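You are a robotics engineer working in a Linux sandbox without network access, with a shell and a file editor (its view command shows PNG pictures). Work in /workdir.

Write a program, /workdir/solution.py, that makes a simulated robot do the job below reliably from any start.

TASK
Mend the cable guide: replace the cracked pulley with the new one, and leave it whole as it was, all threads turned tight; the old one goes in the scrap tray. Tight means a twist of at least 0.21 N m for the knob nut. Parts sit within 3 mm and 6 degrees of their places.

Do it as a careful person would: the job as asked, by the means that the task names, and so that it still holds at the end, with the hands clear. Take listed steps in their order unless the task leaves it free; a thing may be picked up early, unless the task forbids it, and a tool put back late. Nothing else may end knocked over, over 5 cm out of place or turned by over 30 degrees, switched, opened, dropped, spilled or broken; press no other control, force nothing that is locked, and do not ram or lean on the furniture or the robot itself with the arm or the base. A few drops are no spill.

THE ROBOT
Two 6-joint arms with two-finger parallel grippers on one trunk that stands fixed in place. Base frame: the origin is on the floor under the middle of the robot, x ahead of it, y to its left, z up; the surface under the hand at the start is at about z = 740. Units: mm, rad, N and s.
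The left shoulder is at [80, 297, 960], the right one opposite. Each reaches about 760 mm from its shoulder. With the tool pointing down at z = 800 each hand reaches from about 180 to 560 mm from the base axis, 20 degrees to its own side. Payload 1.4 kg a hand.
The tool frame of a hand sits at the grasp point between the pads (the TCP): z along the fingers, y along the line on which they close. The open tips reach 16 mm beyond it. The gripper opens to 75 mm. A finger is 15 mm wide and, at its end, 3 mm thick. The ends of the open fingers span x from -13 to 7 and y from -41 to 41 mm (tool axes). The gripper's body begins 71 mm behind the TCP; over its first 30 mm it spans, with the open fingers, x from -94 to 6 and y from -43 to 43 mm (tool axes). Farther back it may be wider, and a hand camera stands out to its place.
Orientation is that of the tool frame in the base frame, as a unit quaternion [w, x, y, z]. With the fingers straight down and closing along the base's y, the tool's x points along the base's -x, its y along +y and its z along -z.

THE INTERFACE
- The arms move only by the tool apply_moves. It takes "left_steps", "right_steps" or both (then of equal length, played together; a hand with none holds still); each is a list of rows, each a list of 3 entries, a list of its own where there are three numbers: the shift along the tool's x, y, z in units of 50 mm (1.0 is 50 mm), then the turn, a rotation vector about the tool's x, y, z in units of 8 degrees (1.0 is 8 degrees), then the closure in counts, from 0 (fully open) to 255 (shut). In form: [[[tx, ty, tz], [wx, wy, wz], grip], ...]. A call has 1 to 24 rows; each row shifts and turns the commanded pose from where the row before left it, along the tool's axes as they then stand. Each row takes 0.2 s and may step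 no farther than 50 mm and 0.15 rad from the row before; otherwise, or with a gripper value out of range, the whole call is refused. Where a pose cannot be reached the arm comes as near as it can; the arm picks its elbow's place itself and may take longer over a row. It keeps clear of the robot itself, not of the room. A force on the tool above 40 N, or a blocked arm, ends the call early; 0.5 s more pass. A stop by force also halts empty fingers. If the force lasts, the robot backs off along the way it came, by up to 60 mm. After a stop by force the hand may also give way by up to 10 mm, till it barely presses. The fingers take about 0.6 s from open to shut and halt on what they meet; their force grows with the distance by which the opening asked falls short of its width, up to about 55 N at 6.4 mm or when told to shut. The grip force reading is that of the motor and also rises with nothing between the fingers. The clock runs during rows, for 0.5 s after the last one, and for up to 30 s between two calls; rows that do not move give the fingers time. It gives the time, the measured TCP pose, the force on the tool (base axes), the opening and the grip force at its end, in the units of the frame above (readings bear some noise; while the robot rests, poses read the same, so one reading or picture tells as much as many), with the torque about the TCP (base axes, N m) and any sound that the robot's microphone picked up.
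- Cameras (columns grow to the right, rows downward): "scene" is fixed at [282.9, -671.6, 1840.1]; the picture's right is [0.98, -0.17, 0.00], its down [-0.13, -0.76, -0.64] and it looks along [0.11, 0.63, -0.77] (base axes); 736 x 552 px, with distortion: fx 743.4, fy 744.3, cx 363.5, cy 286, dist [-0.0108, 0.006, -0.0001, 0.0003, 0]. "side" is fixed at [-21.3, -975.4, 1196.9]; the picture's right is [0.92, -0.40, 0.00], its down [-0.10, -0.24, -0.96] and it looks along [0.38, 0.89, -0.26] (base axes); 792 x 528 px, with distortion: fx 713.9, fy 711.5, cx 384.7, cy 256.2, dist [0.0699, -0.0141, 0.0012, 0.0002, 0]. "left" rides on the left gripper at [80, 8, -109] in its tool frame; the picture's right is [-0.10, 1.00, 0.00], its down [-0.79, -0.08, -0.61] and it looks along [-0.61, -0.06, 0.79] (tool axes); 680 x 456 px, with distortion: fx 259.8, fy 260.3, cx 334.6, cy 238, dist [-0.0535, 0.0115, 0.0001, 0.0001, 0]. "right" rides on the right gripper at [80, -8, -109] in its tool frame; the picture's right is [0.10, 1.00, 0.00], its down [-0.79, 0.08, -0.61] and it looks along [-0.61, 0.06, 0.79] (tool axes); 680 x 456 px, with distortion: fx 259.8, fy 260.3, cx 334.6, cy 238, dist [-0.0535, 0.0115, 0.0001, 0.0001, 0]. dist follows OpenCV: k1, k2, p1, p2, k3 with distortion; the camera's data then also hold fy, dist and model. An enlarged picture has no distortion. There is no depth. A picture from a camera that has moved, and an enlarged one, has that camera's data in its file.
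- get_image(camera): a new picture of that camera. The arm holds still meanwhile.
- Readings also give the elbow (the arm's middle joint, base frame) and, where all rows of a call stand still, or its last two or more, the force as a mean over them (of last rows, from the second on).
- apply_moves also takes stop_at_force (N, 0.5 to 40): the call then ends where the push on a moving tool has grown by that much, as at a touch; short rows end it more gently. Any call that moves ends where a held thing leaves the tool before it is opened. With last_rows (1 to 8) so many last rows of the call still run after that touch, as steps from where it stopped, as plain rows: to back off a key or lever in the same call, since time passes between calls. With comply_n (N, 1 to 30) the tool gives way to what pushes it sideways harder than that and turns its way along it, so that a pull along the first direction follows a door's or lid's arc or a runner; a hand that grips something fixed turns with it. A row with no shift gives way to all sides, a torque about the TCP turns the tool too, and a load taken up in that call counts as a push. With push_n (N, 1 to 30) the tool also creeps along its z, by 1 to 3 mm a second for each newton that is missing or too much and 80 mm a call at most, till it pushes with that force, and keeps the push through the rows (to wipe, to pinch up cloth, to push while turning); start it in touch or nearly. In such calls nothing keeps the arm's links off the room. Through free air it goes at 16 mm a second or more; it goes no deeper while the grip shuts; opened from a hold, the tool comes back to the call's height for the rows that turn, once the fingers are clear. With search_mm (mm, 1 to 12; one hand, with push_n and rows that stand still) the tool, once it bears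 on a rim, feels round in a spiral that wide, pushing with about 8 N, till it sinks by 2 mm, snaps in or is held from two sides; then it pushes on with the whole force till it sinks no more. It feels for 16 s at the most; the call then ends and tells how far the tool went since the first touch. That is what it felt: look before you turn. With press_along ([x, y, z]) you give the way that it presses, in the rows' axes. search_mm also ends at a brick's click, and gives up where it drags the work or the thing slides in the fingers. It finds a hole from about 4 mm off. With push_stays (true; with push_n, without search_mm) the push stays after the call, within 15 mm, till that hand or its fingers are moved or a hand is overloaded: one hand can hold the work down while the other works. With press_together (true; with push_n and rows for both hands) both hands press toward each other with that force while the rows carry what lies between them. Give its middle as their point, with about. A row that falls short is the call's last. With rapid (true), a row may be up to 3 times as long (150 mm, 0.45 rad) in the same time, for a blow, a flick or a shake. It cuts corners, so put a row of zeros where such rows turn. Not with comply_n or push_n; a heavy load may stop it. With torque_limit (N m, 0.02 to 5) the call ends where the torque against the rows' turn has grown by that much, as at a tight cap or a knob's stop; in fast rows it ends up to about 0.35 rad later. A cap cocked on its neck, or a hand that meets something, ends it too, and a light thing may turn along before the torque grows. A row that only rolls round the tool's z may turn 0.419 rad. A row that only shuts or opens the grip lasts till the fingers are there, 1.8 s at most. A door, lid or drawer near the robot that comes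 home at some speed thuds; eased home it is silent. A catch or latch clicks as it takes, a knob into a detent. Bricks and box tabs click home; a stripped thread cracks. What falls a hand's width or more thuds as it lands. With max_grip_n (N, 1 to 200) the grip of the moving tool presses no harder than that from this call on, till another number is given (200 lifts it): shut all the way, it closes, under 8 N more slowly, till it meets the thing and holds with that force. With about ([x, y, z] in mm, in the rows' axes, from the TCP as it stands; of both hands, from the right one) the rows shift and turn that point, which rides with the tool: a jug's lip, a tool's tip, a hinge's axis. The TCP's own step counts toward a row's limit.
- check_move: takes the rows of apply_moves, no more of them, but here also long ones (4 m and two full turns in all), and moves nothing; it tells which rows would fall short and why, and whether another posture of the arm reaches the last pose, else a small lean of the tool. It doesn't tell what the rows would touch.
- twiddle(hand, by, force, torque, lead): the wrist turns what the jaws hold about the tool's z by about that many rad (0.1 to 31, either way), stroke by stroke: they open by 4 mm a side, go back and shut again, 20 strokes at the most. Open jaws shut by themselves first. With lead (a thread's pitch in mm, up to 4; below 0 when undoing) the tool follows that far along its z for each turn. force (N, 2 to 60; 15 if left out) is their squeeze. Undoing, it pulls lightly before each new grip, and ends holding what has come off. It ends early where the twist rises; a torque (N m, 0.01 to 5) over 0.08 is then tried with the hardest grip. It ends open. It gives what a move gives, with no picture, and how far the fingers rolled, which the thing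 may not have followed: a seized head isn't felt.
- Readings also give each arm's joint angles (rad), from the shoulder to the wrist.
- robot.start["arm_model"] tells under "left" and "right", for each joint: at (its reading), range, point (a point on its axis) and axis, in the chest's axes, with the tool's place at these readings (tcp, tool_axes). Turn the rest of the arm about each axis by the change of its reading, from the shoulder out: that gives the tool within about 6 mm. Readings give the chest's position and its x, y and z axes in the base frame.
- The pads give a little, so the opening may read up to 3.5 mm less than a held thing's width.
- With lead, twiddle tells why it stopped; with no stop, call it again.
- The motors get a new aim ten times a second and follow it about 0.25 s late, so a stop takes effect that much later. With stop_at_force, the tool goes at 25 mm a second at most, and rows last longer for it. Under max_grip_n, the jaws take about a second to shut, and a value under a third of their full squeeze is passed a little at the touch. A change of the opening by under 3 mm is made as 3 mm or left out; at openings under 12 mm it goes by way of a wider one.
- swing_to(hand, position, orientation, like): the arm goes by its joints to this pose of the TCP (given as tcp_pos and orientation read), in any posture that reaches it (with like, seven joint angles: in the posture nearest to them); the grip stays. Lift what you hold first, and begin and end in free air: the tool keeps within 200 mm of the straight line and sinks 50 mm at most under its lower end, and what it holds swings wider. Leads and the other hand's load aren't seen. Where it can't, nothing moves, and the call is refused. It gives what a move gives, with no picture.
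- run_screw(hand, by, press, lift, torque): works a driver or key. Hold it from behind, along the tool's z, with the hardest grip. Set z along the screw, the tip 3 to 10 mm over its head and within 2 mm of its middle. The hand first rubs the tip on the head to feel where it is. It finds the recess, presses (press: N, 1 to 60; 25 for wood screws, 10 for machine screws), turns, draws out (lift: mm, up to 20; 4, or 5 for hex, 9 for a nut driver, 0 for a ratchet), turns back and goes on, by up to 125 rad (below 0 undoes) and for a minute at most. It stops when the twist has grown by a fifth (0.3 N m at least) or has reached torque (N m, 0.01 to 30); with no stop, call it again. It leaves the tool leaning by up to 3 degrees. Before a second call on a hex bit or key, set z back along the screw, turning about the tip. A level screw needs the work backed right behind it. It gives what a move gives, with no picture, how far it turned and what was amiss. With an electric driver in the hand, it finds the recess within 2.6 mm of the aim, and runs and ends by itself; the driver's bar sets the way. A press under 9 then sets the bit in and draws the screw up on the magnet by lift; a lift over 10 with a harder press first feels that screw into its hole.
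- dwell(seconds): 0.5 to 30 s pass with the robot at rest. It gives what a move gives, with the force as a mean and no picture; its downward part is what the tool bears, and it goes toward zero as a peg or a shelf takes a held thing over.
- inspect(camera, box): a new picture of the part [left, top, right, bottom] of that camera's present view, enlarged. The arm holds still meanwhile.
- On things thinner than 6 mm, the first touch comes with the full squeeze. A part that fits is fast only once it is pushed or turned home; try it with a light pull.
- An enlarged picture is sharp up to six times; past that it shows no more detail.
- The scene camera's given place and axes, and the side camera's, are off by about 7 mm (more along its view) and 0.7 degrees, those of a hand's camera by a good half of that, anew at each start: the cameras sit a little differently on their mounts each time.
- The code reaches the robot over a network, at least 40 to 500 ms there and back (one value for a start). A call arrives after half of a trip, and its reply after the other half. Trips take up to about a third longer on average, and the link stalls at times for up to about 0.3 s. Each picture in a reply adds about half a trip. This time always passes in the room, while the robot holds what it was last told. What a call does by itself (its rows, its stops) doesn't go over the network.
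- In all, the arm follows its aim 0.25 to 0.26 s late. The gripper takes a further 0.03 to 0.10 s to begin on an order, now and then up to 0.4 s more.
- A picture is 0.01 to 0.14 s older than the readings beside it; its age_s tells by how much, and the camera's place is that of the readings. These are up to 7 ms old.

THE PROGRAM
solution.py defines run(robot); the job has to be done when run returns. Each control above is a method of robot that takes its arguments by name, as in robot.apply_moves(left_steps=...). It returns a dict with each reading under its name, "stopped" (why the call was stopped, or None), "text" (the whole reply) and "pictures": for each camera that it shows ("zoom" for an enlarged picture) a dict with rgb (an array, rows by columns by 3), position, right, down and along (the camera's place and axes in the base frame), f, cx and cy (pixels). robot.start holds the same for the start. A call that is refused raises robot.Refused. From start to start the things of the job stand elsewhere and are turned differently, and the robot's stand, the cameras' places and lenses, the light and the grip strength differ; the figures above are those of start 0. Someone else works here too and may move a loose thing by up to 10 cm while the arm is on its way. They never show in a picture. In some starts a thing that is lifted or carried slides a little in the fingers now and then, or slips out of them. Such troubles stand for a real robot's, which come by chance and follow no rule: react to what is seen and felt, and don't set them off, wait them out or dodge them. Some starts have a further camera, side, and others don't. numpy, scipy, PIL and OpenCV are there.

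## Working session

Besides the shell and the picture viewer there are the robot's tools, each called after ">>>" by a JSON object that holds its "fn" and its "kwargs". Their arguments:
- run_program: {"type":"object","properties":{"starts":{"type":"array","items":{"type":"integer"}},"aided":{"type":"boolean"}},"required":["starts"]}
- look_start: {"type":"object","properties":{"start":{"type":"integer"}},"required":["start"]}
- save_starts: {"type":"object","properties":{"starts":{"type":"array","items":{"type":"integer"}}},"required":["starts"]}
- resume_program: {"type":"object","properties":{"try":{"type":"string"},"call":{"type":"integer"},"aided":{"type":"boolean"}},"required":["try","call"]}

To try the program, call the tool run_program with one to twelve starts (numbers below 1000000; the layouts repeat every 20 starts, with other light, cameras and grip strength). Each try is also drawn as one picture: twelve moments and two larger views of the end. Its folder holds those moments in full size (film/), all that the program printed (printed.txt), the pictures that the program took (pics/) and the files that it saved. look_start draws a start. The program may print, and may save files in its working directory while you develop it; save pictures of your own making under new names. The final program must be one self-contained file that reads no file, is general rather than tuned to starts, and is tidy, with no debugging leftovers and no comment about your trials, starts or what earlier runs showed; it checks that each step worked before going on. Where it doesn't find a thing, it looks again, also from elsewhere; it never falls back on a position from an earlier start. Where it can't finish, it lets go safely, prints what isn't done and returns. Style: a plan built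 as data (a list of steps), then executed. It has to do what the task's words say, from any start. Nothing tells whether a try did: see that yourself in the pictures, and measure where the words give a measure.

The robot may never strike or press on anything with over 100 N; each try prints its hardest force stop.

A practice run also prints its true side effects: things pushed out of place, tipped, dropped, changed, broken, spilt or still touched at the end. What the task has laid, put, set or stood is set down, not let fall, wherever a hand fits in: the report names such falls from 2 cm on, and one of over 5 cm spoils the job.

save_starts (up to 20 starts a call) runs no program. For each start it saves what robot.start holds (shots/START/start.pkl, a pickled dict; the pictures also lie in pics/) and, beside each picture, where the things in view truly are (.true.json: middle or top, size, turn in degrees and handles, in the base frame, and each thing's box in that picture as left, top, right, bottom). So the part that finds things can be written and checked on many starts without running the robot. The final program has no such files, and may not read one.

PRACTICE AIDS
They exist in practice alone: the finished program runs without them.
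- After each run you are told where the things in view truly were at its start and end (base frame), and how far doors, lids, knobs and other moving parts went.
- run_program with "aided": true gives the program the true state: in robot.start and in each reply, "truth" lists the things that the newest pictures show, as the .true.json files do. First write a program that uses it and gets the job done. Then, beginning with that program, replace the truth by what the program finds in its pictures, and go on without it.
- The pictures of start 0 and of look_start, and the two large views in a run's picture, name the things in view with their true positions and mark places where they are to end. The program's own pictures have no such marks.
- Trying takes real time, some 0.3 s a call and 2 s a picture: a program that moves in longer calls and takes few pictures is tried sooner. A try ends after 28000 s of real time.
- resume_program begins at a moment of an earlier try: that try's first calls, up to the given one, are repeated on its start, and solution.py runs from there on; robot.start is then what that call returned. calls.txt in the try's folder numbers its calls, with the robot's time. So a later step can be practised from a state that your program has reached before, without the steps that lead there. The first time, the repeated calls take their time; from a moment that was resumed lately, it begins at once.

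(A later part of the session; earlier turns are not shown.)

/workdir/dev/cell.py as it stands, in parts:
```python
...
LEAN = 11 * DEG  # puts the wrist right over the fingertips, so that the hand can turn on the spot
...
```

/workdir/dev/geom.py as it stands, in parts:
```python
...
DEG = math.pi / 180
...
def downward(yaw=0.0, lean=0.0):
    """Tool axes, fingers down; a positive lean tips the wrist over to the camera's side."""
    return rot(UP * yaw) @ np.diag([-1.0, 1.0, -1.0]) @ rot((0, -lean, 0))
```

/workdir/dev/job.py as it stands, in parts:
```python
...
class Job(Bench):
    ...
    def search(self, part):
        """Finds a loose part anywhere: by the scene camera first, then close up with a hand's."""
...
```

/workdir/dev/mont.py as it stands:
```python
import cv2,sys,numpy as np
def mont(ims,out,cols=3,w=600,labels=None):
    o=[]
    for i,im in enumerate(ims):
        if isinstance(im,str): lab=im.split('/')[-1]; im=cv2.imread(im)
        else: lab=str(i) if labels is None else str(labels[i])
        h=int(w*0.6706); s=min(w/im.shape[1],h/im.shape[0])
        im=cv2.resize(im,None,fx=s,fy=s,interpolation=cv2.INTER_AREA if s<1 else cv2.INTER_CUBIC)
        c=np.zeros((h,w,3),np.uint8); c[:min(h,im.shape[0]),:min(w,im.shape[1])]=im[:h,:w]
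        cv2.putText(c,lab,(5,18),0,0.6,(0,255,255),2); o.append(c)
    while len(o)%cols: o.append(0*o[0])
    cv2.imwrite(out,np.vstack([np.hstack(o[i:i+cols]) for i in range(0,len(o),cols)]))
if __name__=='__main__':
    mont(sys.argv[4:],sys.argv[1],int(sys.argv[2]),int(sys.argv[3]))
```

```bash
cd /workdir/runs; for s in 4 15 9; do grep -v -e look -e File -e '\^' 013_start$s/log.txt | cut -c1-170 | head -60; done
```

```text
   0    0 STEP 0 quick wall 0
   4    0 STEP 1 expA left nut wall 14
  15    0   gauge left nut 0.71 89 [0.  0.1 0.3] tilt 0.3 yaw -18
  19   34    undo -126 lag -0.3 gap 27.6 tq [ 0.32  0.35 -0.2 ] F [ 8.  -4.  -0.9] 50.1 [382.0, 121.0, 807.0] -86.0 0 F [383.0, 65.0, 785.0] 0
  20   35    undo -121 lag -0.3 gap 27.6 tq [ 0.14  0.31 -0.14] F [3.1 0.3 1.7] 49.9 [382.0, 121.0, 807.0] -80.0 0 F [383.0, 65.0, 785.0] 0
  21   37    undo -116 lag -0.0 gap 27.6 tq [ 0.14  0.08 -0.13] F [ 8.6 -3.9 -2.2] 50.2 [382.0, 121.0, 807.0] -75.0 0 F [383.0, 65.0, 785.0] 0
  22   38    undo -111 lag 0.2 gap 27.6 tq [ 0.2   0.38 -0.1 ] F [ 8.7 -4.  -0.7] 49.6 [382.0, 121.0, 807.0] -70.0 0 F [383.0, 65.0, 785.0] 0
  23   40    undo -106 lag 0.4 gap 27.6 tq [ 0.02  0.49 -0.15] F [ 9.4 -3.  -0.7] 49.7 [382.0, 121.0, 807.0] -65.0 0 F [383.0, 65.0, 785.0] 0
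  24   42    undo -101 lag 0.3 gap 27.6 tq [ 0.31  0.22 -0.07] F [ 6.7 -4.  -0.8] 49.9 [382.0, 121.0, 807.0] -60.0 0 F [383.0, 65.0, 785.0] 0
  25   43    undo -96 lag 0.3 gap 27.6 tq [ 0.09  0.48 -0.07] F [10.5 -4.   0. ] 49.9 [382.0, 121.0, 807.0] -55.0 0 F [382.0, 65.0, 785.0] 0
  26   45    undo -91 lag 0.2 gap 27.6 tq [-0.16  0.01 -0.11] F [ 5.5 -2.3 -2.2] 49.9 [382.0, 121.0, 807.0] -50.0 0 F [382.0, 65.0, 785.0] 0
  27   50    undo -1 lag 0.8 gap 27.6 tq [ 0.16  0.07 -0.03] F [-5.9  2.1  1. ] 49.7 [382.0, 121.0, 808.0] 41.0 0 F [382.0, 65.0, 785.0] 0
  31   56    grip 69 lag 1.1 gap 27.9 tq [-0.02 -0.11  0.15] F [ 2.4 -2.1 -0.1] 50.3 [381.0, 121.0, 808.0] 41.0 0 F [382.0, 65.0, 785.0] 0
  32   58   !! apply_moves stopped in row 9 (left hand): the torque grew by the amount asked; the commanded pose is now the measured one
  32   58    do stopped in row 9 (left hand): the torque grew by the amount asked; the commanded pose is now the measured one -11 lag 46.7 gap 27.9 tq [ 0.1   0.21 -0.17]
  33   62    do None -15 lag 0.2 gap 27.9 tq [0.12 0.15 0.03] F [ 8.  -3.2 -2.3] 49.5 [382.0, 121.0, 807.0] -43.0 0 F [382.0, 65.0, 785.0] 0
  34   64    do None -19 lag 0.9 gap 27.9 tq [0.1  0.06 0.13] F [1.2 0.  0.4] 49.7 [382.0, 121.0, 807.0] -47.0 0 F [382.0, 65.0, 785.0] 0
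  35   65    do None -23 lag 0.6 gap 27.9 tq [ 0.13 -0.12  0.12] F [-3.9  1.  -2.2] 50.1 [382.0, 122.0, 807.0] -51.0 0 F [382.0, 66.0, 785.0] 0
  36   67    do None -27 lag 0.9 gap 27.9 tq [0.06 0.12 0.06] F [2.7 0.1 0.3] 49.8 [382.0, 122.0, 807.0] -55.0 0 F [382.0, 66.0, 785.0] 0
  37   68    do None -31 lag 0.7 gap 27.9 tq [ 0.04 -0.17  0.12] F [-4.3  3.1 -2.2] 49.7 [382.0, 122.0, 807.0] -59.0 0 F [382.0, 66.0, 785.0] 0
  38   70    do None -35 lag 0.9 gap 27.9 tq [ 0.01 -0.05  0.06] F [-1.3  3.6 -1.7] 50.0 [382.0, 122.0, 807.0] -63.0 0 F [382.0, 66.0, 785.0] 0
  39   72    do None -39 lag 0.9 gap 27.9 tq [ 0.18 -0.22  0.1 ] F [-5.   1.8 -1.1] 50.1 [382.0, 122.0, 807.0] -67.0 0 F [382.0, 66.0, 785.0] 0
  40   73    do None -43 lag 0.9 gap 27.9 tq [ 0.01 -0.08  0.06] F [-3.3  3.9  0.8] 50.0 [382.0, 122.0, 807.0] -71.0 0 F [382.0, 66.0, 785.0] 0
  41   75    do None -47 lag 0.7 gap 27.9 tq [ 0.01 -0.17  0.1 ] F [-3.5  3.1 -4.6] 50.6 [382.0, 122.0, 807.0] -74.0 0 F [382.0, 66.0, 785.0] 0
  42   76    do None -51 lag 1.2 gap 27.9 tq [ 0.16 -0.33  0.16] F [-6.4  2.8  0.5] 49.5 [382.0, 122.0, 807.0] -78.0 0 F [382.0, 66.0, 785.0] 0
  43   78    do None -55 lag 1.3 gap 27.9 tq [ 0.11 -0.28  0.22] F [-7.7  4.9  0.2] 49.9 [382.0, 122.0, 807.0] -82.0 0 F [382.0, 66.0, 785.0] 0
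  44   79    do None -59 lag 1.3 gap 27.9 tq [ 0.02 -0.3   0.22] F [-6.1  2.9  0.2] 50.2 [382.0, 122.0, 807.0] -86.0 0 F [382.0, 66.0, 785.0] 0
  45   81    do None -63 lag 1.8 gap 27.9 tq [-0.03 -0.33  0.26] F [-7.2  4.8 -0.1] 49.9 [382.0, 122.0, 807.0] -89.0 0 F [382.0, 66.0, 785.0] 0
  46   82    do None -67 lag 2.4 gap 27.9 tq [ 0.01 -0.26  0.36] F [-2.7  2.5 -2.5] 49.7 [382.0, 122.0, 807.0] -92.0 0 F [382.0, 66.0, 785.0] 0
  47   84    do None -71 lag 2.8 gap 27.9 tq [-0.02 -0.31  0.35] F [-7.5  4.2 -0.3] 49.8 [382.0, 122.0, 807.0] -96.0 0 F [382.0, 66.0, 785.0] 0
  48   86    do None -75 lag 2.2 gap 27.6 tq [-0.08 -0.17  0.37] F [-7.2  5.3 -0.6] 49.7 [382.0, 122.0, 807.0] -96.0 0 F [382.0, 66.0, 785.0] 0
  49   87    do None -79 lag 2.6 gap 27.6 tq [ 0.05 -0.19  0.4 ] F [-7.4  3.7 -0.1] 49.9 [382.0, 122.0, 807.0] -97.0 0 F [382.0, 66.0, 785.0] 0
  50   89    do None -83 lag 3.2 gap 27.3 tq [-0.13  0.09  0.44] F [-6.4  4.8  0.3] 50.1 [382.0, 121.0, 807.0] -99.0 0 F [382.0, 65.0, 785.0] 0
  51   91    do None -87 lag 3.4 gap 27.3 tq [ 0.05 -0.22  0.59] F [-6.6  3.7  0.7] 50.0 [383.0, 121.0, 807.0] -102.0 0 F [382.0, 65.0, 785.0] 0
  52   92    do None -91 lag 3.8 gap 27.3 tq [-0.21 -0.17  0.56] F [-8.2  4.2 -0.2] 50.5 [383.0, 121.0, 807.0] -105.0 0 F [382.0, 65.0, 785.0] 0
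  53   94    do None -95 lag 3.8 gap 27.3 tq [0.05 0.11 0.64] F [-6.2  1.9  0.4] 49.6 [383.0, 121.0, 807.0] -108.0 0 F [382.0, 65.0, 785.0] 0
  54   96    undo -86 lag -1.8 gap 27.3 tq [-0.05 -0.13 -0.48] F [-6.2  3.8 -2.2] 50.3 [381.0, 121.0, 807.0] -106.0 0 F [382.0, 65.0, 785.0] 0
  55   97    undo -81 lag -1.2 gap 27.3 tq [-0.02  0.28 -0.44] F [ 8.9 -3.  -0.7] 49.9 [381.0, 121.0, 807.0] -101.0 0 F [382.0, 65.0, 785.0] 0
  56   99    undo -76 lag -1.0 gap 27.3 tq [-0.05  0.41 -0.43] F [ 8.3 -5.8 -0.8] 50.5 [381.0, 121.0, 807.0] -96.0 0 F [382.0, 65.0, 785.0] 0
  57  101    undo -71 lag -0.5 gap 27.3 tq [ 0.06 -0.11 -0.31] F [ 2.6 -2.3  1.6] 49.6 [381.0, 121.0, 807.0] -91.0 0 F [382.0, 65.0, 785.0] 0
  58  102    undo -66 lag -0.0 gap 27.3 tq [-0.11  0.03 -0.22] F [ 5.6 -4.2 -5.2] 49.7 [381.0, 121.0, 807.0] -85.0 0 F [382.0, 65.0, 785.0] 0
  59  104    undo -61 lag 0.2 gap 27.3 tq [-0.08 -0.03 -0.11] F [-0.3 -2.1 -0.1] 49.7 [381.0, 121.0, 807.0] -80.0 0 F [382.0, 65.0, 785.0] 0
  60  108    undo 9 lag 1.3 gap 27.3 tq [ 0.05  0.   -0.02] F [-5.2  1.7  0.2] 50.3 [381.0, 121.0, 808.0] -9.0 0 F [382.0, 65.0, 785.0] 0
  62  118    lim 0.25 None -128 lag 0.0 gap 27.3 tq [-0.16 -0.1   0.31] F [-5.9  2.6 -0.9] 50.0 [383.0, 121.0, 807.0] -117.0 0 F [382.0, 65.0, 785.0] 0
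  63  123    undo -58 lag 1.5 gap 27.6 tq [-0.01  0.27  0.  ] F [ 8.5 -5.2 -0.9] 49.9 [381.0, 121.0, 807.0] -47.0 0 F [382.0, 65.0, 785.0] 0
  63  123 Traceback (most recent call last):
    else: getattr(job,PLAN[i][0])(*PLAN[i][1:])
    return arm.glide(*path, spin=spin, rapid=spin > 0.7, **options)
    q = self.joints_for(between(here, target, k / count), q)
    raise Trouble(f"the {self.side} arm cannot reach {np.round(target[:3, 3])}")
<run_path>.Trouble: the left arm cannot reach [376. 112. 820.]

   0    0 STEP 0 quick wall 0
   4    0 STEP 1 expA left nut wall 13
  15    0   gauge left nut 0.71 112 [0.2 0.1 0.4] tilt 0.6 yaw 54
  19   40    undo -128 lag -0.7 gap 27.6 tq [-0.02 -0.39 -0.19] F [-6.9  4.   4.8] 59.1 [482.0, 21.0, 807.0] -86.0 0 F [482.0, -35.0, 785.0] 0
  20   41    undo -123 lag -0.2 gap 27.6 tq [ 0.26  0.29 -0.11] F [14.9 -8.7  2.7] 58.5 [482.0, 21.0, 807.0] -80.0 0 F [482.0, -35.0, 785.0] 0
  21   43    undo -118 lag -0.1 gap 27.6 tq [ 0.03 -0.22 -0.1 ] F [ 6.1 -4.1  7.9] 59.2 [482.0, 21.0, 807.0] -75.0 0 F [482.0, -35.0, 785.0] 0
  22   45    undo -113 lag 0.1 gap 27.4 tq [-0.14 -0.18 -0.05] F [ 4.9 -3.1  4.3] 58.8 [482.0, 21.0, 807.0] -70.0 0 F [482.0, -35.0, 785.0] 0
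  23   47    undo -108 lag 0.1 gap 27.4 tq [ 0.06 -0.26 -0.14] F [ 14.  -10.3   2.7] 58.3 [483.0, 21.0, 807.0] -65.0 0 F [482.0, -35.0, 785.0] 0
  24   49    undo -103 lag 0.2 gap 27.4 tq [ 0.04  0.06 -0.09] F [14.1 -9.5  1.9] 58.6 [483.0, 21.0, 807.0] -59.0 0 F [482.0, -35.0, 785.0] 0
  25   50    undo -98 lag 0.1 gap 27.4 tq [ 0.22  0.39 -0.12] F [14.5 -9.4  2.8] 58.9 [482.0, 21.0, 807.0] -54.0 0 F [482.0, -35.0, 785.0] 0
  26   52    undo -93 lag 0.0 gap 27.4 tq [ 0.09  0.09 -0.13] F [-6.   3.3  5.1] 58.0 [482.0, 21.0, 807.0] -49.0 0 F [482.0, -35.0, 785.0] 0
  27   58    undo -3 lag 0.8 gap 27.4 tq [-0.34 -0.26 -0.01] F [-17.2  11.    1.4] 58.9 [483.0, 21.0, 808.0] 42.0 0 F [482.0, -35.0, 785.0] 0
  31   65    grip 57 lag 1.5 gap 27.6 tq [0.12 0.33 0.06] F [ 0.2 -0.7 -0.1] 58.8 [483.0, 20.0, 808.0] 42.0 0 F [482.0, -36.0, 785.0] 0
  32   69    do None -23 lag -1.8 gap 27.6 tq [-0.2   0.08 -0.03] F [10.6 -5.1  0.3] 58.8 [483.0, 20.0, 807.0] -41.0 0 F [482.0, -36.0, 785.0] 0
  33   71    do None -27 lag -0.7 gap 27.6 tq [ 0.27 -0.04  0.17] F [ 7.6 -6.6 -0.7] 58.6 [483.0, 20.0, 807.0] -44.0 0 F [482.0, -36.0, 785.0] 0
  34   72    do None -31 lag -0.7 gap 27.6 tq [-0.22  0.08  0.13] F [ 6.9 -3.2 -1.1] 58.3 [483.0, 20.0, 807.0] -48.0 0 F [482.0, -36.0, 785.0] 0
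  35   74    do None -35 lag -0.8 gap 27.6 tq [0.21 0.01 0.1 ] F [-1.7  0.3  0.3] 58.8 [483.0, 20.0, 807.0] -52.0 0 F [482.0, -36.0, 785.0] 0
  36   76    do None -39 lag -0.6 gap 27.6 tq [ 0.25 -0.09  0.16] F [ 3.8 -3.2 -0.8] 58.5 [483.0, 20.0, 807.0] -55.0 0 F [482.0, -36.0, 785.0] 0
  37   77    do None -43 lag -1.1 gap 27.6 tq [0.24 0.06 0.17] F [ 17.4 -10.5   0.8] 58.4 [483.0, 20.0, 807.0] -60.0 0 F [482.0, -36.0, 785.0] 0
  38   79    do None -47 lag -0.6 gap 27.6 tq [ 0.41 -0.19  0.12] F [ 14.1 -11.1   0.3] 58.8 [483.0, 21.0, 807.0] -63.0 0 F [482.0, -36.0, 785.0] 0
  39   80    do None -51 lag -0.5 gap 27.6 tq [ 0.22 -0.29  0.1 ] F [ 4.9 -4.5 -1.4] 58.0 [483.0, 21.0, 807.0] -67.0 0 F [482.0, -35.0, 785.0] 0
  40   82    do None -55 lag -0.8 gap 27.6 tq [ 0.01 -0.24  0.11] F [ 4.1 -2.  -1.6] 58.8 [483.0, 21.0, 807.0] -71.0 0 F [482.0, -35.0, 785.0] 0
  41   84    do None -59 lag -0.6 gap 27.4 tq [ 0.35 -0.4   0.14] F [-3.1 -0.4 -0.1] 58.7 [483.0, 21.0, 807.0] -75.0 0 F [482.0, -35.0, 785.0] 0
  42   86    do None -63 lag -0.6 gap 27.4 tq [ 0.27 -0.38  0.16] F [-2.9  0.6  0.2] 58.1 [483.0, 21.0, 807.0] -79.0 0 F [482.0, -35.0, 785.0] 0
  43   87    do None -67 lag -0.3 gap 27.4 tq [ 0.06 -0.18  0.2 ] F [ 3.7 -2.9  0.2] 58.8 [483.0, 21.0, 807.0] -82.0 0 F [482.0, -35.0, 785.0] 0
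  44   89    do None -71 lag 0.1 gap 27.4 tq [ 0.06 -0.29  0.29] F [-16.3   9.8  -0.4] 58.1 [483.0, 21.0, 807.0] -86.0 0 F [482.0, -35.0, 785.0] 0
  45   91    do None -75 lag 0.2 gap 27.4 tq [ 0.   -0.2   0.33] F [-1.4  2.1 -2.4] 58.2 [483.0, 21.0, 807.0] -89.0 0 F [482.0, -35.0, 785.0] 0
  46   93    do None -79 lag 0.5 gap 27.4 tq [ 0.22 -0.43  0.33] F [-4.1  0.7 -3.8] 58.4 [483.0, 21.0, 807.0] -93.0 0 F [482.0, -35.0, 785.0] 0
  47   95    do None -83 lag 1.0 gap 27.4 tq [ 0.16 -0.42  0.42] F [-7.4  4.9  0.9] 58.0 [483.0, 21.0, 807.0] -96.0 0 F [482.0, -35.0, 785.0] 0
  48   96    do None -87 lag 1.3 gap 27.4 tq [-0.08 -0.2   0.48] F [-1.7  1.5 -3.3] 58.1 [483.0, 21.0, 807.0] -100.0 0 F [482.0, -35.0, 785.0] 0
  49   98    do None -91 lag 1.8 gap 27.4 tq [ 0.03 -0.33  0.49] F [-10.6   6.4  -0.7] 58.1 [483.0, 21.0, 807.0] -103.0 0 F [482.0, -35.0, 785.0] 0
  50  100    do None -95 lag 2.0 gap 27.4 tq [-0.05 -0.22  0.5 ] F [-16.2  11.9  -0.4] 57.9 [483.0, 21.0, 807.0] -106.0 0 F [482.0, -35.0, 785.0] 0
  51  102    do None -99 lag 2.3 gap 27.4 tq [ 0.09 -0.21  0.66] F [ 1.4 -1.8 -1.6] 57.3 [483.0, 21.0, 807.0] -109.0 0 F [482.0, -35.0, 785.0] 0
  52  104    undo -92 lag -3.5 gap 27.4 tq [-0.16  0.01 -0.47] F [ 8.2 -4.2 -0.4] 57.8 [482.0, 21.0, 807.0] -108.0 0 F [483.0, -35.0, 785.0] 0
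  53  106    undo -87 lag -3.3 gap 27.4 tq [-0.07 -0.1  -0.44] F [ 6.  -4.3 -0.1] 58.0 [481.0, 21.0, 807.0] -103.0 0 F [482.0, -35.0, 785.0] 0
  54  108    undo -82 lag -2.8 gap 27.4 tq [ 0.14  0.16 -0.37] F [ 1.4 -1.  -1.6] 57.7 [481.0, 21.0, 807.0] -97.0 0 F [482.0, -35.0, 785.0] 0
  55  110    undo -77 lag -2.4 gap 27.4 tq [-0.03 -0.07 -0.32] F [ 0.8  0.  -0.5] 57.4 [481.0, 21.0, 807.0] -92.0 0 F [482.0, -35.0, 785.0] 0
  56  112    undo -72 lag -1.7 gap 27.4 tq [ 0.    0.13 -0.26] F [ 0.9 -1.5 -2.3] 57.5 [481.0, 21.0, 807.0] -86.0 0 F [482.0, -35.0, 785.0] 0
  57  114    undo -67 lag -1.1 gap 27.4 tq [ 0.08  0.08 -0.13] F [ 9.  -7.  -0.5] 57.8 [481.0, 21.0, 807.0] -81.0 0 F [482.0, -35.0, 785.0] 0
  58  118    undo 3 lag -0.4 gap 27.4 tq [-0.17 -0.25 -0.02] F [-10.7   5.9  -0.4] 57.9 [481.0, 21.0, 807.0] -10.0 0 F [482.0, -35.0, 785.0] 0
  60  126   !! apply_moves stopped in row 4 (left hand): the torque grew by the amount asked; the commanded pose is now the measured one
  60  126    lim 0.25 stopped in row 4 (left hand): the torque grew by the amount asked; the commanded pose is now the measured one -87 lag 0.0 gap 27.4 tq [-0.04  0.02 -
  61  131    undo -17 lag 1.0 gap 27.4 tq [-0.25 -0.19 -0.04] F [-13.2   9.4  -0.6] 57.3 [482.0, 21.0, 807.0] -28.0 0 F [482.0, -35.0, 785.0] 0
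  61  131 Traceback (most recent call last):
    else: getattr(job,PLAN[i][0])(*PLAN[i][1:])
    return arm.glide(*path, spin=spin, rapid=spin > 0.7, **options)
    q = self.joints_for(between(here, target, k / count), q)
    raise Trouble(f"the {self.side} arm cannot reach {np.round(target[:3, 3])}")
<run_path>.Trouble: the left arm cannot reach [487.  24. 820.]

   0    0 STEP 0 quick wall 0
   4    0 STEP 1 expA left nut wall 14
  15    0   gauge left nut 0.77 90 [ 0.1 -0.   0.3] tilt 0.1 yaw 54
  19   42    undo -135 lag -0.2 gap 27.9 tq [ 0.38  0.37 -0.11] F [ 7.4 -2.7 -0.7] 51.8 [332.0, 71.0, 807.0] -85.0 0 F [332.0, 15.0, 785.0] 0
  20   43    undo -130 lag 0.1 gap 27.9 tq [ 0.53  0.29 -0.1 ] F [ 8.1 -5.9 -0.6] 52.0 [332.0, 71.0, 807.0] -80.0 0 F [332.0, 15.0, 785.0] 0
  21   45    undo -125 lag 0.2 gap 27.9 tq [ 0.44  0.29 -0.09] F [ 8.6 -6.1 -1.8] 52.5 [332.0, 71.0, 807.0] -75.0 0 F [332.0, 15.0, 785.0] 0
  22   47    undo -120 lag 0.5 gap 27.9 tq [ 0.42  0.39 -0.15] F [ 8.5 -6.8 -0.6] 52.0 [332.0, 71.0, 807.0] -70.0 0 F [332.0, 15.0, 785.0] 0
  23   49    undo -115 lag 0.4 gap 27.7 tq [ 0.28  0.42 -0.06] F [ 8.  -7.  -0.5] 52.0 [332.0, 71.0, 807.0] -65.0 0 F [332.0, 15.0, 785.0] 0
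  24   51    undo -110 lag 0.2 gap 27.7 tq [ 0.29  0.38 -0.08] F [ 7.5 -5.8 -0.6] 51.9 [331.0, 71.0, 807.0] -61.0 0 F [332.0, 15.0, 785.0] 0
  25   53    undo -105 lag 0.1 gap 27.7 tq [ 0.13  0.41 -0.12] F [ 4.6 -4.5 -1.1] 51.8 [331.0, 71.0, 807.0] -56.0 0 F [331.0, 15.0, 785.0] 0
  26   55    undo -100 lag 0.3 gap 27.7 tq [ 0.29  0.4  -0.06] F [ 7.5 -6.6 -0.3] 52.1 [331.0, 71.0, 807.0] -51.0 0 F [331.0, 15.0, 785.0] 0
  27   60    undo -10 lag 1.1 gap 27.7 tq [-0.34 -0.08  0.03] F [-7.6  6.1  0.3] 52.3 [331.0, 71.0, 808.0] 40.0 0 F [331.0, 15.0, 785.0] 0
  32   70    grip 60 lag -1.0 gap 27.5 tq [-0.05 -0.2   0.06] F [-1.1  1.8 -0.6] 51.6 [331.0, 71.0, 808.0] 40.0 0 F [331.0, 15.0, 785.0] 0
  33   77    do None -20 lag -2.0 gap 27.5 tq [ 0.38  0.14 -0.07] F [ 8.6 -5.3 -1.9] 51.5 [332.0, 71.0, 807.0] -41.0 0 F [332.0, 15.0, 785.0] 0
  34   79    do None -24 lag -0.0 gap 27.5 tq [ 0.2  -0.01  0.14] F [ 6.1 -7.1 -1.7] 52.0 [332.0, 71.0, 807.0] -43.0 0 F [332.0, 15.0, 785.0] 0
  35   80    do None -28 lag -0.1 gap 27.5 tq [0.11 0.09 0.12] F [ 6.3 -4.8 -2.6] 51.5 [332.0, 71.0, 807.0] -47.0 0 F [332.0, 15.0, 785.0] 0
  36   82    do None -32 lag -0.2 gap 27.5 tq [-0.34  0.04  0.09] F [ 6.  -2.3 -3.5] 52.0 [331.0, 71.0, 807.0] -51.0 0 F [332.0, 15.0, 785.0] 0
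  37   84    do None -36 lag -0.4 gap 27.5 tq [0.21 0.   0.15] F [ 6.1 -5.6 -3.6] 51.2 [331.0, 71.0, 807.0] -55.0 0 F [332.0, 15.0, 785.0] 0
  38   86    do None -40 lag -0.3 gap 27.5 tq [ 0.14 -0.04  0.16] F [ 5.1 -5.3 -2. ] 51.8 [331.0, 71.0, 807.0] -59.0 0 F [332.0, 15.0, 785.0] 0
  39   88    do None -44 lag -0.5 gap 27.5 tq [-0.05 -0.02  0.14] F [ 3.3 -2.8 -6. ] 51.6 [331.0, 71.0, 807.0] -63.0 0 F [332.0, 15.0, 785.0] 0
  40   90    do None -48 lag -0.3 gap 27.5 tq [-0.09  0.06  0.14] F [1.8 1.2 0. ] 51.4 [331.0, 71.0, 807.0] -67.0 0 F [332.0, 15.0, 785.0] 0
  41   92    do None -52 lag -0.3 gap 27.5 tq [-0.03 -0.12  0.11] F [-3.2  2.3 -1.6] 51.9 [331.0, 72.0, 807.0] -71.0 0 F [332.0, 16.0, 785.0] 0
  42   94    do None -56 lag -0.4 gap 27.5 tq [ 0.06 -0.11  0.18] F [ 1.2 -1.5 -3.6] 51.4 [331.0, 72.0, 807.0] -75.0 0 F [331.0, 16.0, 785.0] 0
  43   96    do None -60 lag -0.1 gap 27.5 tq [-0.1  -0.09  0.2 ] F [-2.1  2.4 -2.3] 52.0 [331.0, 72.0, 807.0] -78.0 0 F [331.0, 16.0, 785.0] 0
  44   98    do None -64 lag 0.3 gap 27.5 tq [-0.06 -0.17  0.21] F [-6.5  4.7 -3.7] 52.1 [331.0, 72.0, 807.0] -82.0 0 F [332.0, 16.0, 785.0] 0
  45  100    do None -68 lag 0.3 gap 27.5 tq [-0.08 -0.08  0.21] F [-2.9  3.9 -2.6] 51.8 [331.0, 72.0, 807.0] -86.0 0 F [332.0, 16.0, 785.0] 0
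  46  102    do None -72 lag 0.7 gap 27.5 tq [-0.01 -0.12  0.26] F [-3.9  2.3 -3.1] 51.6 [332.0, 72.0, 807.0] -89.0 0 F [332.0, 16.0, 785.0] 0
  47  104    do None -76 lag 1.2 gap 27.5 tq [-0.06 -0.2   0.4 ] F [-2.8  3.9 -3.1] 51.4 [332.0, 72.0, 807.0] -93.0 0 F [332.0, 16.0, 785.0] 0
  48  106    do None -80 lag 1.5 gap 27.5 tq [-0.01 -0.31  0.46] F [-8.6  5.6 -0.6] 51.0 [332.0, 72.0, 807.0] -96.0 0 F [332.0, 16.0, 785.0] 0
  49  107    do None -84 lag 1.5 gap 27.5 tq [-0.12  0.13  0.46] F [-5.4  6.3  0.3] 51.6 [332.0, 71.0, 807.0] -100.0 0 F [332.0, 15.0, 785.0] 0
  50  109    do None -88 lag 2.1 gap 27.5 tq [0.02 0.04 0.53] F [-1.7  2.7 -2.5] 51.1 [332.0, 71.0, 807.0] -103.0 0 F [332.0, 15.0, 785.0] 0
  51  111    do None -92 lag 2.8 gap 27.5 tq [-0.08 -0.14  0.6 ] F [-3.4  3.1 -3.8] 51.9 [332.0, 71.0, 807.0] -105.0 0 F [332.0, 15.0, 785.0] 0
  52  113    do None -96 lag 2.8 gap 27.5 tq [ 0.05 -0.13  0.61] F [-4.   2.7 -3.8] 51.4 [332.0, 71.0, 807.0] -108.0 0 F [332.0, 15.0, 785.0] 0
  53  115    do None -100 lag 3.1 gap 27.5 tq [-0.16 -0.38  0.68] F [-8.5  5.1 -0.7] 51.7 [332.0, 71.0, 807.0] -111.0 0 F [332.0, 15.0, 785.0] 0
  54  117    undo -92 lag -2.5 gap 27.5 tq [ 0.09  0.29 -0.42] F [ 3.8 -0.1 -3.3] 51.8 [331.0, 71.0, 807.0] -110.0 0 F [332.0, 15.0, 785.0] 0
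  55  120    undo -87 lag -3.9 gap 27.5 tq [ 0.02  0.17 -0.63] F [ 7.  -4.  -0.7] 51.2 [331.0, 71.0, 807.0] -108.0 0 F [332.0, 15.0, 785.0] 0
  56  122    undo -82 lag -3.4 gap 27.5 tq [ 0.14  0.12 -0.43] F [ 6.3 -5.7 -2.5] 51.1 [331.0, 71.0, 807.0] -103.0 0 F [332.0, 15.0, 785.0] 0
  57  124    undo -77 lag -2.9 gap 27.5 tq [ 0.11  0.08 -0.45] F [ 5.4 -6.2 -1.3] 50.9 [331.0, 71.0, 807.0] -97.0 0 F [332.0, 15.0, 785.0] 0
  58  126    undo -72 lag -2.3 gap 27.5 tq [ 0.18  0.05 -0.31] F [ 4.6 -5.5 -2. ] 51.6 [331.0, 71.0, 807.0] -92.0 0 F [332.0, 15.0, 785.0] 0
  59  128    undo -67 lag -1.8 gap 27.5 tq [ 0.2   0.23 -0.23] F [ 7.5 -7.8 -1.1] 51.8 [331.0, 71.0, 807.0] -86.0 0 F [332.0, 15.0, 785.0] 0
  60  133    undo 3 lag -0.0 gap 27.5 tq [-0.14 -0.25 -0.06] F [-6.1  3.7  1.2] 51.2 [331.0, 71.0, 807.0] -14.0 0 F [332.0, 15.0, 785.0] 0
  62  144    lim 0.25 None -135 lag 0.0 gap 27.5 tq [ 0.25 -0.01  0.65] F [-6.8  1.2 -0.7] 51.5 [332.0, 71.0, 807.0] -118.0 0 F [332.0, 15.0, 785.0] 0
  63  149    undo -65 lag -0.4 gap 27.5 tq [ 0.24 -0.04 -0.04] F [ 4.5 -7.1 -2.7] 51.4 [331.0, 71.0, 807.0] -54.0 0 F [332.0, 15.0, 785.0] 0
  63  149 Traceback (most recent call last):
    else: getattr(job,PLAN[i][0])(*PLAN[i][1:])
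    return arm.glide(*path, spin=spin, rapid=spin > 0.7, **options)
    q = self.joints_for(between(here, target, k / count), q)
    raise Trouble(f"the {self.side} arm cannot reach {np.round(target[:3, 3])}")
<run_path>.Trouble: the left arm cannot reach [333.  69. 820.]
```

```bash
cd /workdir/dev; cat > t13.py <<'E'
import re
from cell import *
import matplotlib; matplotlib.use('Agg')
E
python3 - <<'E'
import re,sys
sys.path.insert(0,'/workdir/dev')
from cell import *
for s in (4,15,9):
    out=[]
    for l in open(f'/workdir/runs/013_start{s}/log.txt'):
        m=re.search(r'(do None|undo) (-?\d+) lag (\S+) gap (\S+) tq \[(.*?)\] F \[(.*?)\] \S+ \[.*?\] (\S+)',l)
        if m and m[1]=='do None':
            h=float(m[2])*DEG; tq=np.array(m[5].split(),float); z=downward(h,LEAN)[:,2]
            out.append('%s:%.2f/%.2f'%(m[7][:-2],tq[2],-tq@z))
    print(s,' '.join(out))
E
cat /workdir/runs/012_start4/printed.txt; tail -12 /workdir/runs/012_start4/calls.txt; tail -15 /workdir/runs/012_start4/log.txt; ls /workdir/runs/012_start4/film /workdir/shots | head -50
```

```text
4 -43:0.03/0.01 -47:0.13/0.11 -51:0.12/0.09 -55:0.06/0.06 -59:0.12/0.09 -63:0.06/0.05 -67:0.10/0.05 -71:0.06/0.05 -74:0.10/0.07 -78:0.16/0.09 -82:0.22/0.16 -86:0.22/0.16 -89:0.26/0.20 -92:0.36/0.31 -96:0.35/0.29 -96:0.37/0.34 -97:0.40/0.36 -99:0.44/0.45 -102:0.59/0.54 -105:0.56/0.52 -108:0.64/0.65
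15 -41:-0.03/0.01 -44:0.17/0.12 -48:0.13/0.17 -52:0.10/0.07 -55:0.16/0.11 -60:0.17/0.14 -63:0.12/0.04 -67:0.10/0.03 -71:0.11/0.07 -75:0.14/0.04 -79:0.16/0.07 -82:0.20/0.16 -86:0.29/0.23 -89:0.33/0.29 -93:0.33/0.24 -96:0.42/0.33 -100:0.48/0.43 -103:0.49/0.42 -106:0.50/0.45 -109:0.66/0.61
9 -41:-0.07/-0.13 -43:0.14/0.10 -47:0.12/0.11 -51:0.09/0.15 -55:0.15/0.11 -59:0.16/0.13 -63:0.14/0.14 -67:0.14/0.16 -71:0.11/0.09 -75:0.18/0.15 -78:0.20/0.19 -82:0.21/0.18 -86:0.21/0.20 -89:0.26/0.23 -93:0.40/0.36 -96:0.46/0.39 -100:0.46/0.48 -103:0.53/0.53 -105:0.60/0.56 -108:0.61/0.58 -111:0.68/0.59
FAILED ('set_aside', 'cover bar') Missing('the cover bar is not where it was')
wall 910
206 430.7 s apply_moves
207 430.7 s inspect
208 433.9 s apply_moves
209 434.0 s inspect
210 436.6 s apply_moves
211 438.3 s apply_moves
212 439.7 s apply_moves
213 441.1 s apply_moves
214 442.9 s apply_moves
215 445.8 s apply_moves
216 445.9 s inspect
217 448.6 s apply_moves
    self.put_by(arm, arm)
    ~~~~~~~~~~~^^^^^^^^^^
  File "solution.py", line 1278, in put_by
    return self.put(arm, place)
           ~~~~~~~~^^^^^^^^^^^^
  File "solution.py", line 1256, in put
    self.travel(arm, raised(self.needed(self.release_for(arm, place, tray), arm, part), 40))
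    ~~~~~~~~~~~^^^^^^^^^^^^^^^^^^^^^^^^^^^^^^^^^^^^^^^^^^^^^^^^^^^^^^^^^^^^^^^^^^^^^^^^^^^^^
  File "solution.py", line 1148, in travel
    self.move(arm, start, *arm.sweep(start, end), target, speed=130)
    ~~~~~~~~~^^^^^^^^^^^^^^^^^^^^^^^^^^^^^^^^^^^^^^^^^^^^^^^^^^^^^^^
  File "solution.py", line 1131, in move
    raise Missing(part)
<run_path>.Missing: the cover bar is not where it was

/workdir/runs/012_start4/film:
00_0s.png
01_21s.png
02_45s.png
03_68s.png
04_93s.png
05_117s.png
06_142s.png
07_183s.png
08_230s.png
09_293s.png
10_368s.png
11_449s.png

/workdir/shots:
0
1
10
11
12
13
14
15
16
17
18
19
2
3
4
5
6
7
8
9
```

```bash
cd /workdir; cat runs/012_start1/log.txt | head -20; ls runs/012_start1/pics | head -40; python3 dev/mont.py pics/a.png 3 560 $(ls runs/012_start1/pics/*.png | tail -6)
```

```text
   0    0 STEP 0 survey wall 0
   7    0   look 0.82 355 [-2.2  5.8 -0.2] [-2.  -0.8  0. ] [0.5 0.5 0.3]
   9    0   look 0.82 364 [ 1.4 -2.5 -0.3] [ 0.1  0.3 -0.2] [0.3 0.3 0.3]
  11    0   look 0.82 315 [ 0.1 -3.7 -0.2] [0.2 0.2 0. ] [0.3 0.3 0.2]
  14    0   tray [(0.6808562874794006, np.float64(41.42392975386246), np.float64(-84.57385658080251), np.float64(0.0))]
  17    0   sight new pulley [(0.18, array([ 313., -139.])), (0.07, array([244., -37.])), (0.06, array([333., 400.])), (0.05, array([345., 402.]))]
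  19    0   locate new pulley 0.25 125 [ 311.  -136.5  754.4] tilt 8.8 like 0.57 (0.1, 0.32)
  19    0 Traceback (most recent call last):
  File "solution.py", line 1569, in run
    else: getattr(job,PLAN[i][0])(*PLAN[i][1:])
          ~~~~~~~~~~~~~~~~~~~~~~~^^^^^^^^^^^^^^
  File "solution.py", line 1396, in survey
    self.search(self.parts["new pulley"])
    ~~~~~~~~~~~^^^^^^^^^^^^^^^^^^^^^^^^^^
  File "solution.py", line 1202, in search
    raise Trouble(f"the {part.name} cannot be found")
<run_path>.Trouble: the new pulley cannot be found

000_left.json
000_left.png
000_right.json
000_right.png
000_scene.json
000_scene.png
000_side.json
000_side.png
004_scene.json
004_scene.png
005_side.json
005_side.png
007_zoom.json
007_zoom.png
008_zoom.json
008_zoom.png
011_zoom.json
011_zoom.png
013_zoom.json
013_zoom.png
016_zoom.json
016_zoom.png
017_zoom.json
017_zoom.png
018_zoom.json
018_zoom.png
019_zoom.json
019_zoom.png
020_zoom.json
020_zoom.png
023_zoom.json
023_zoom.png
```

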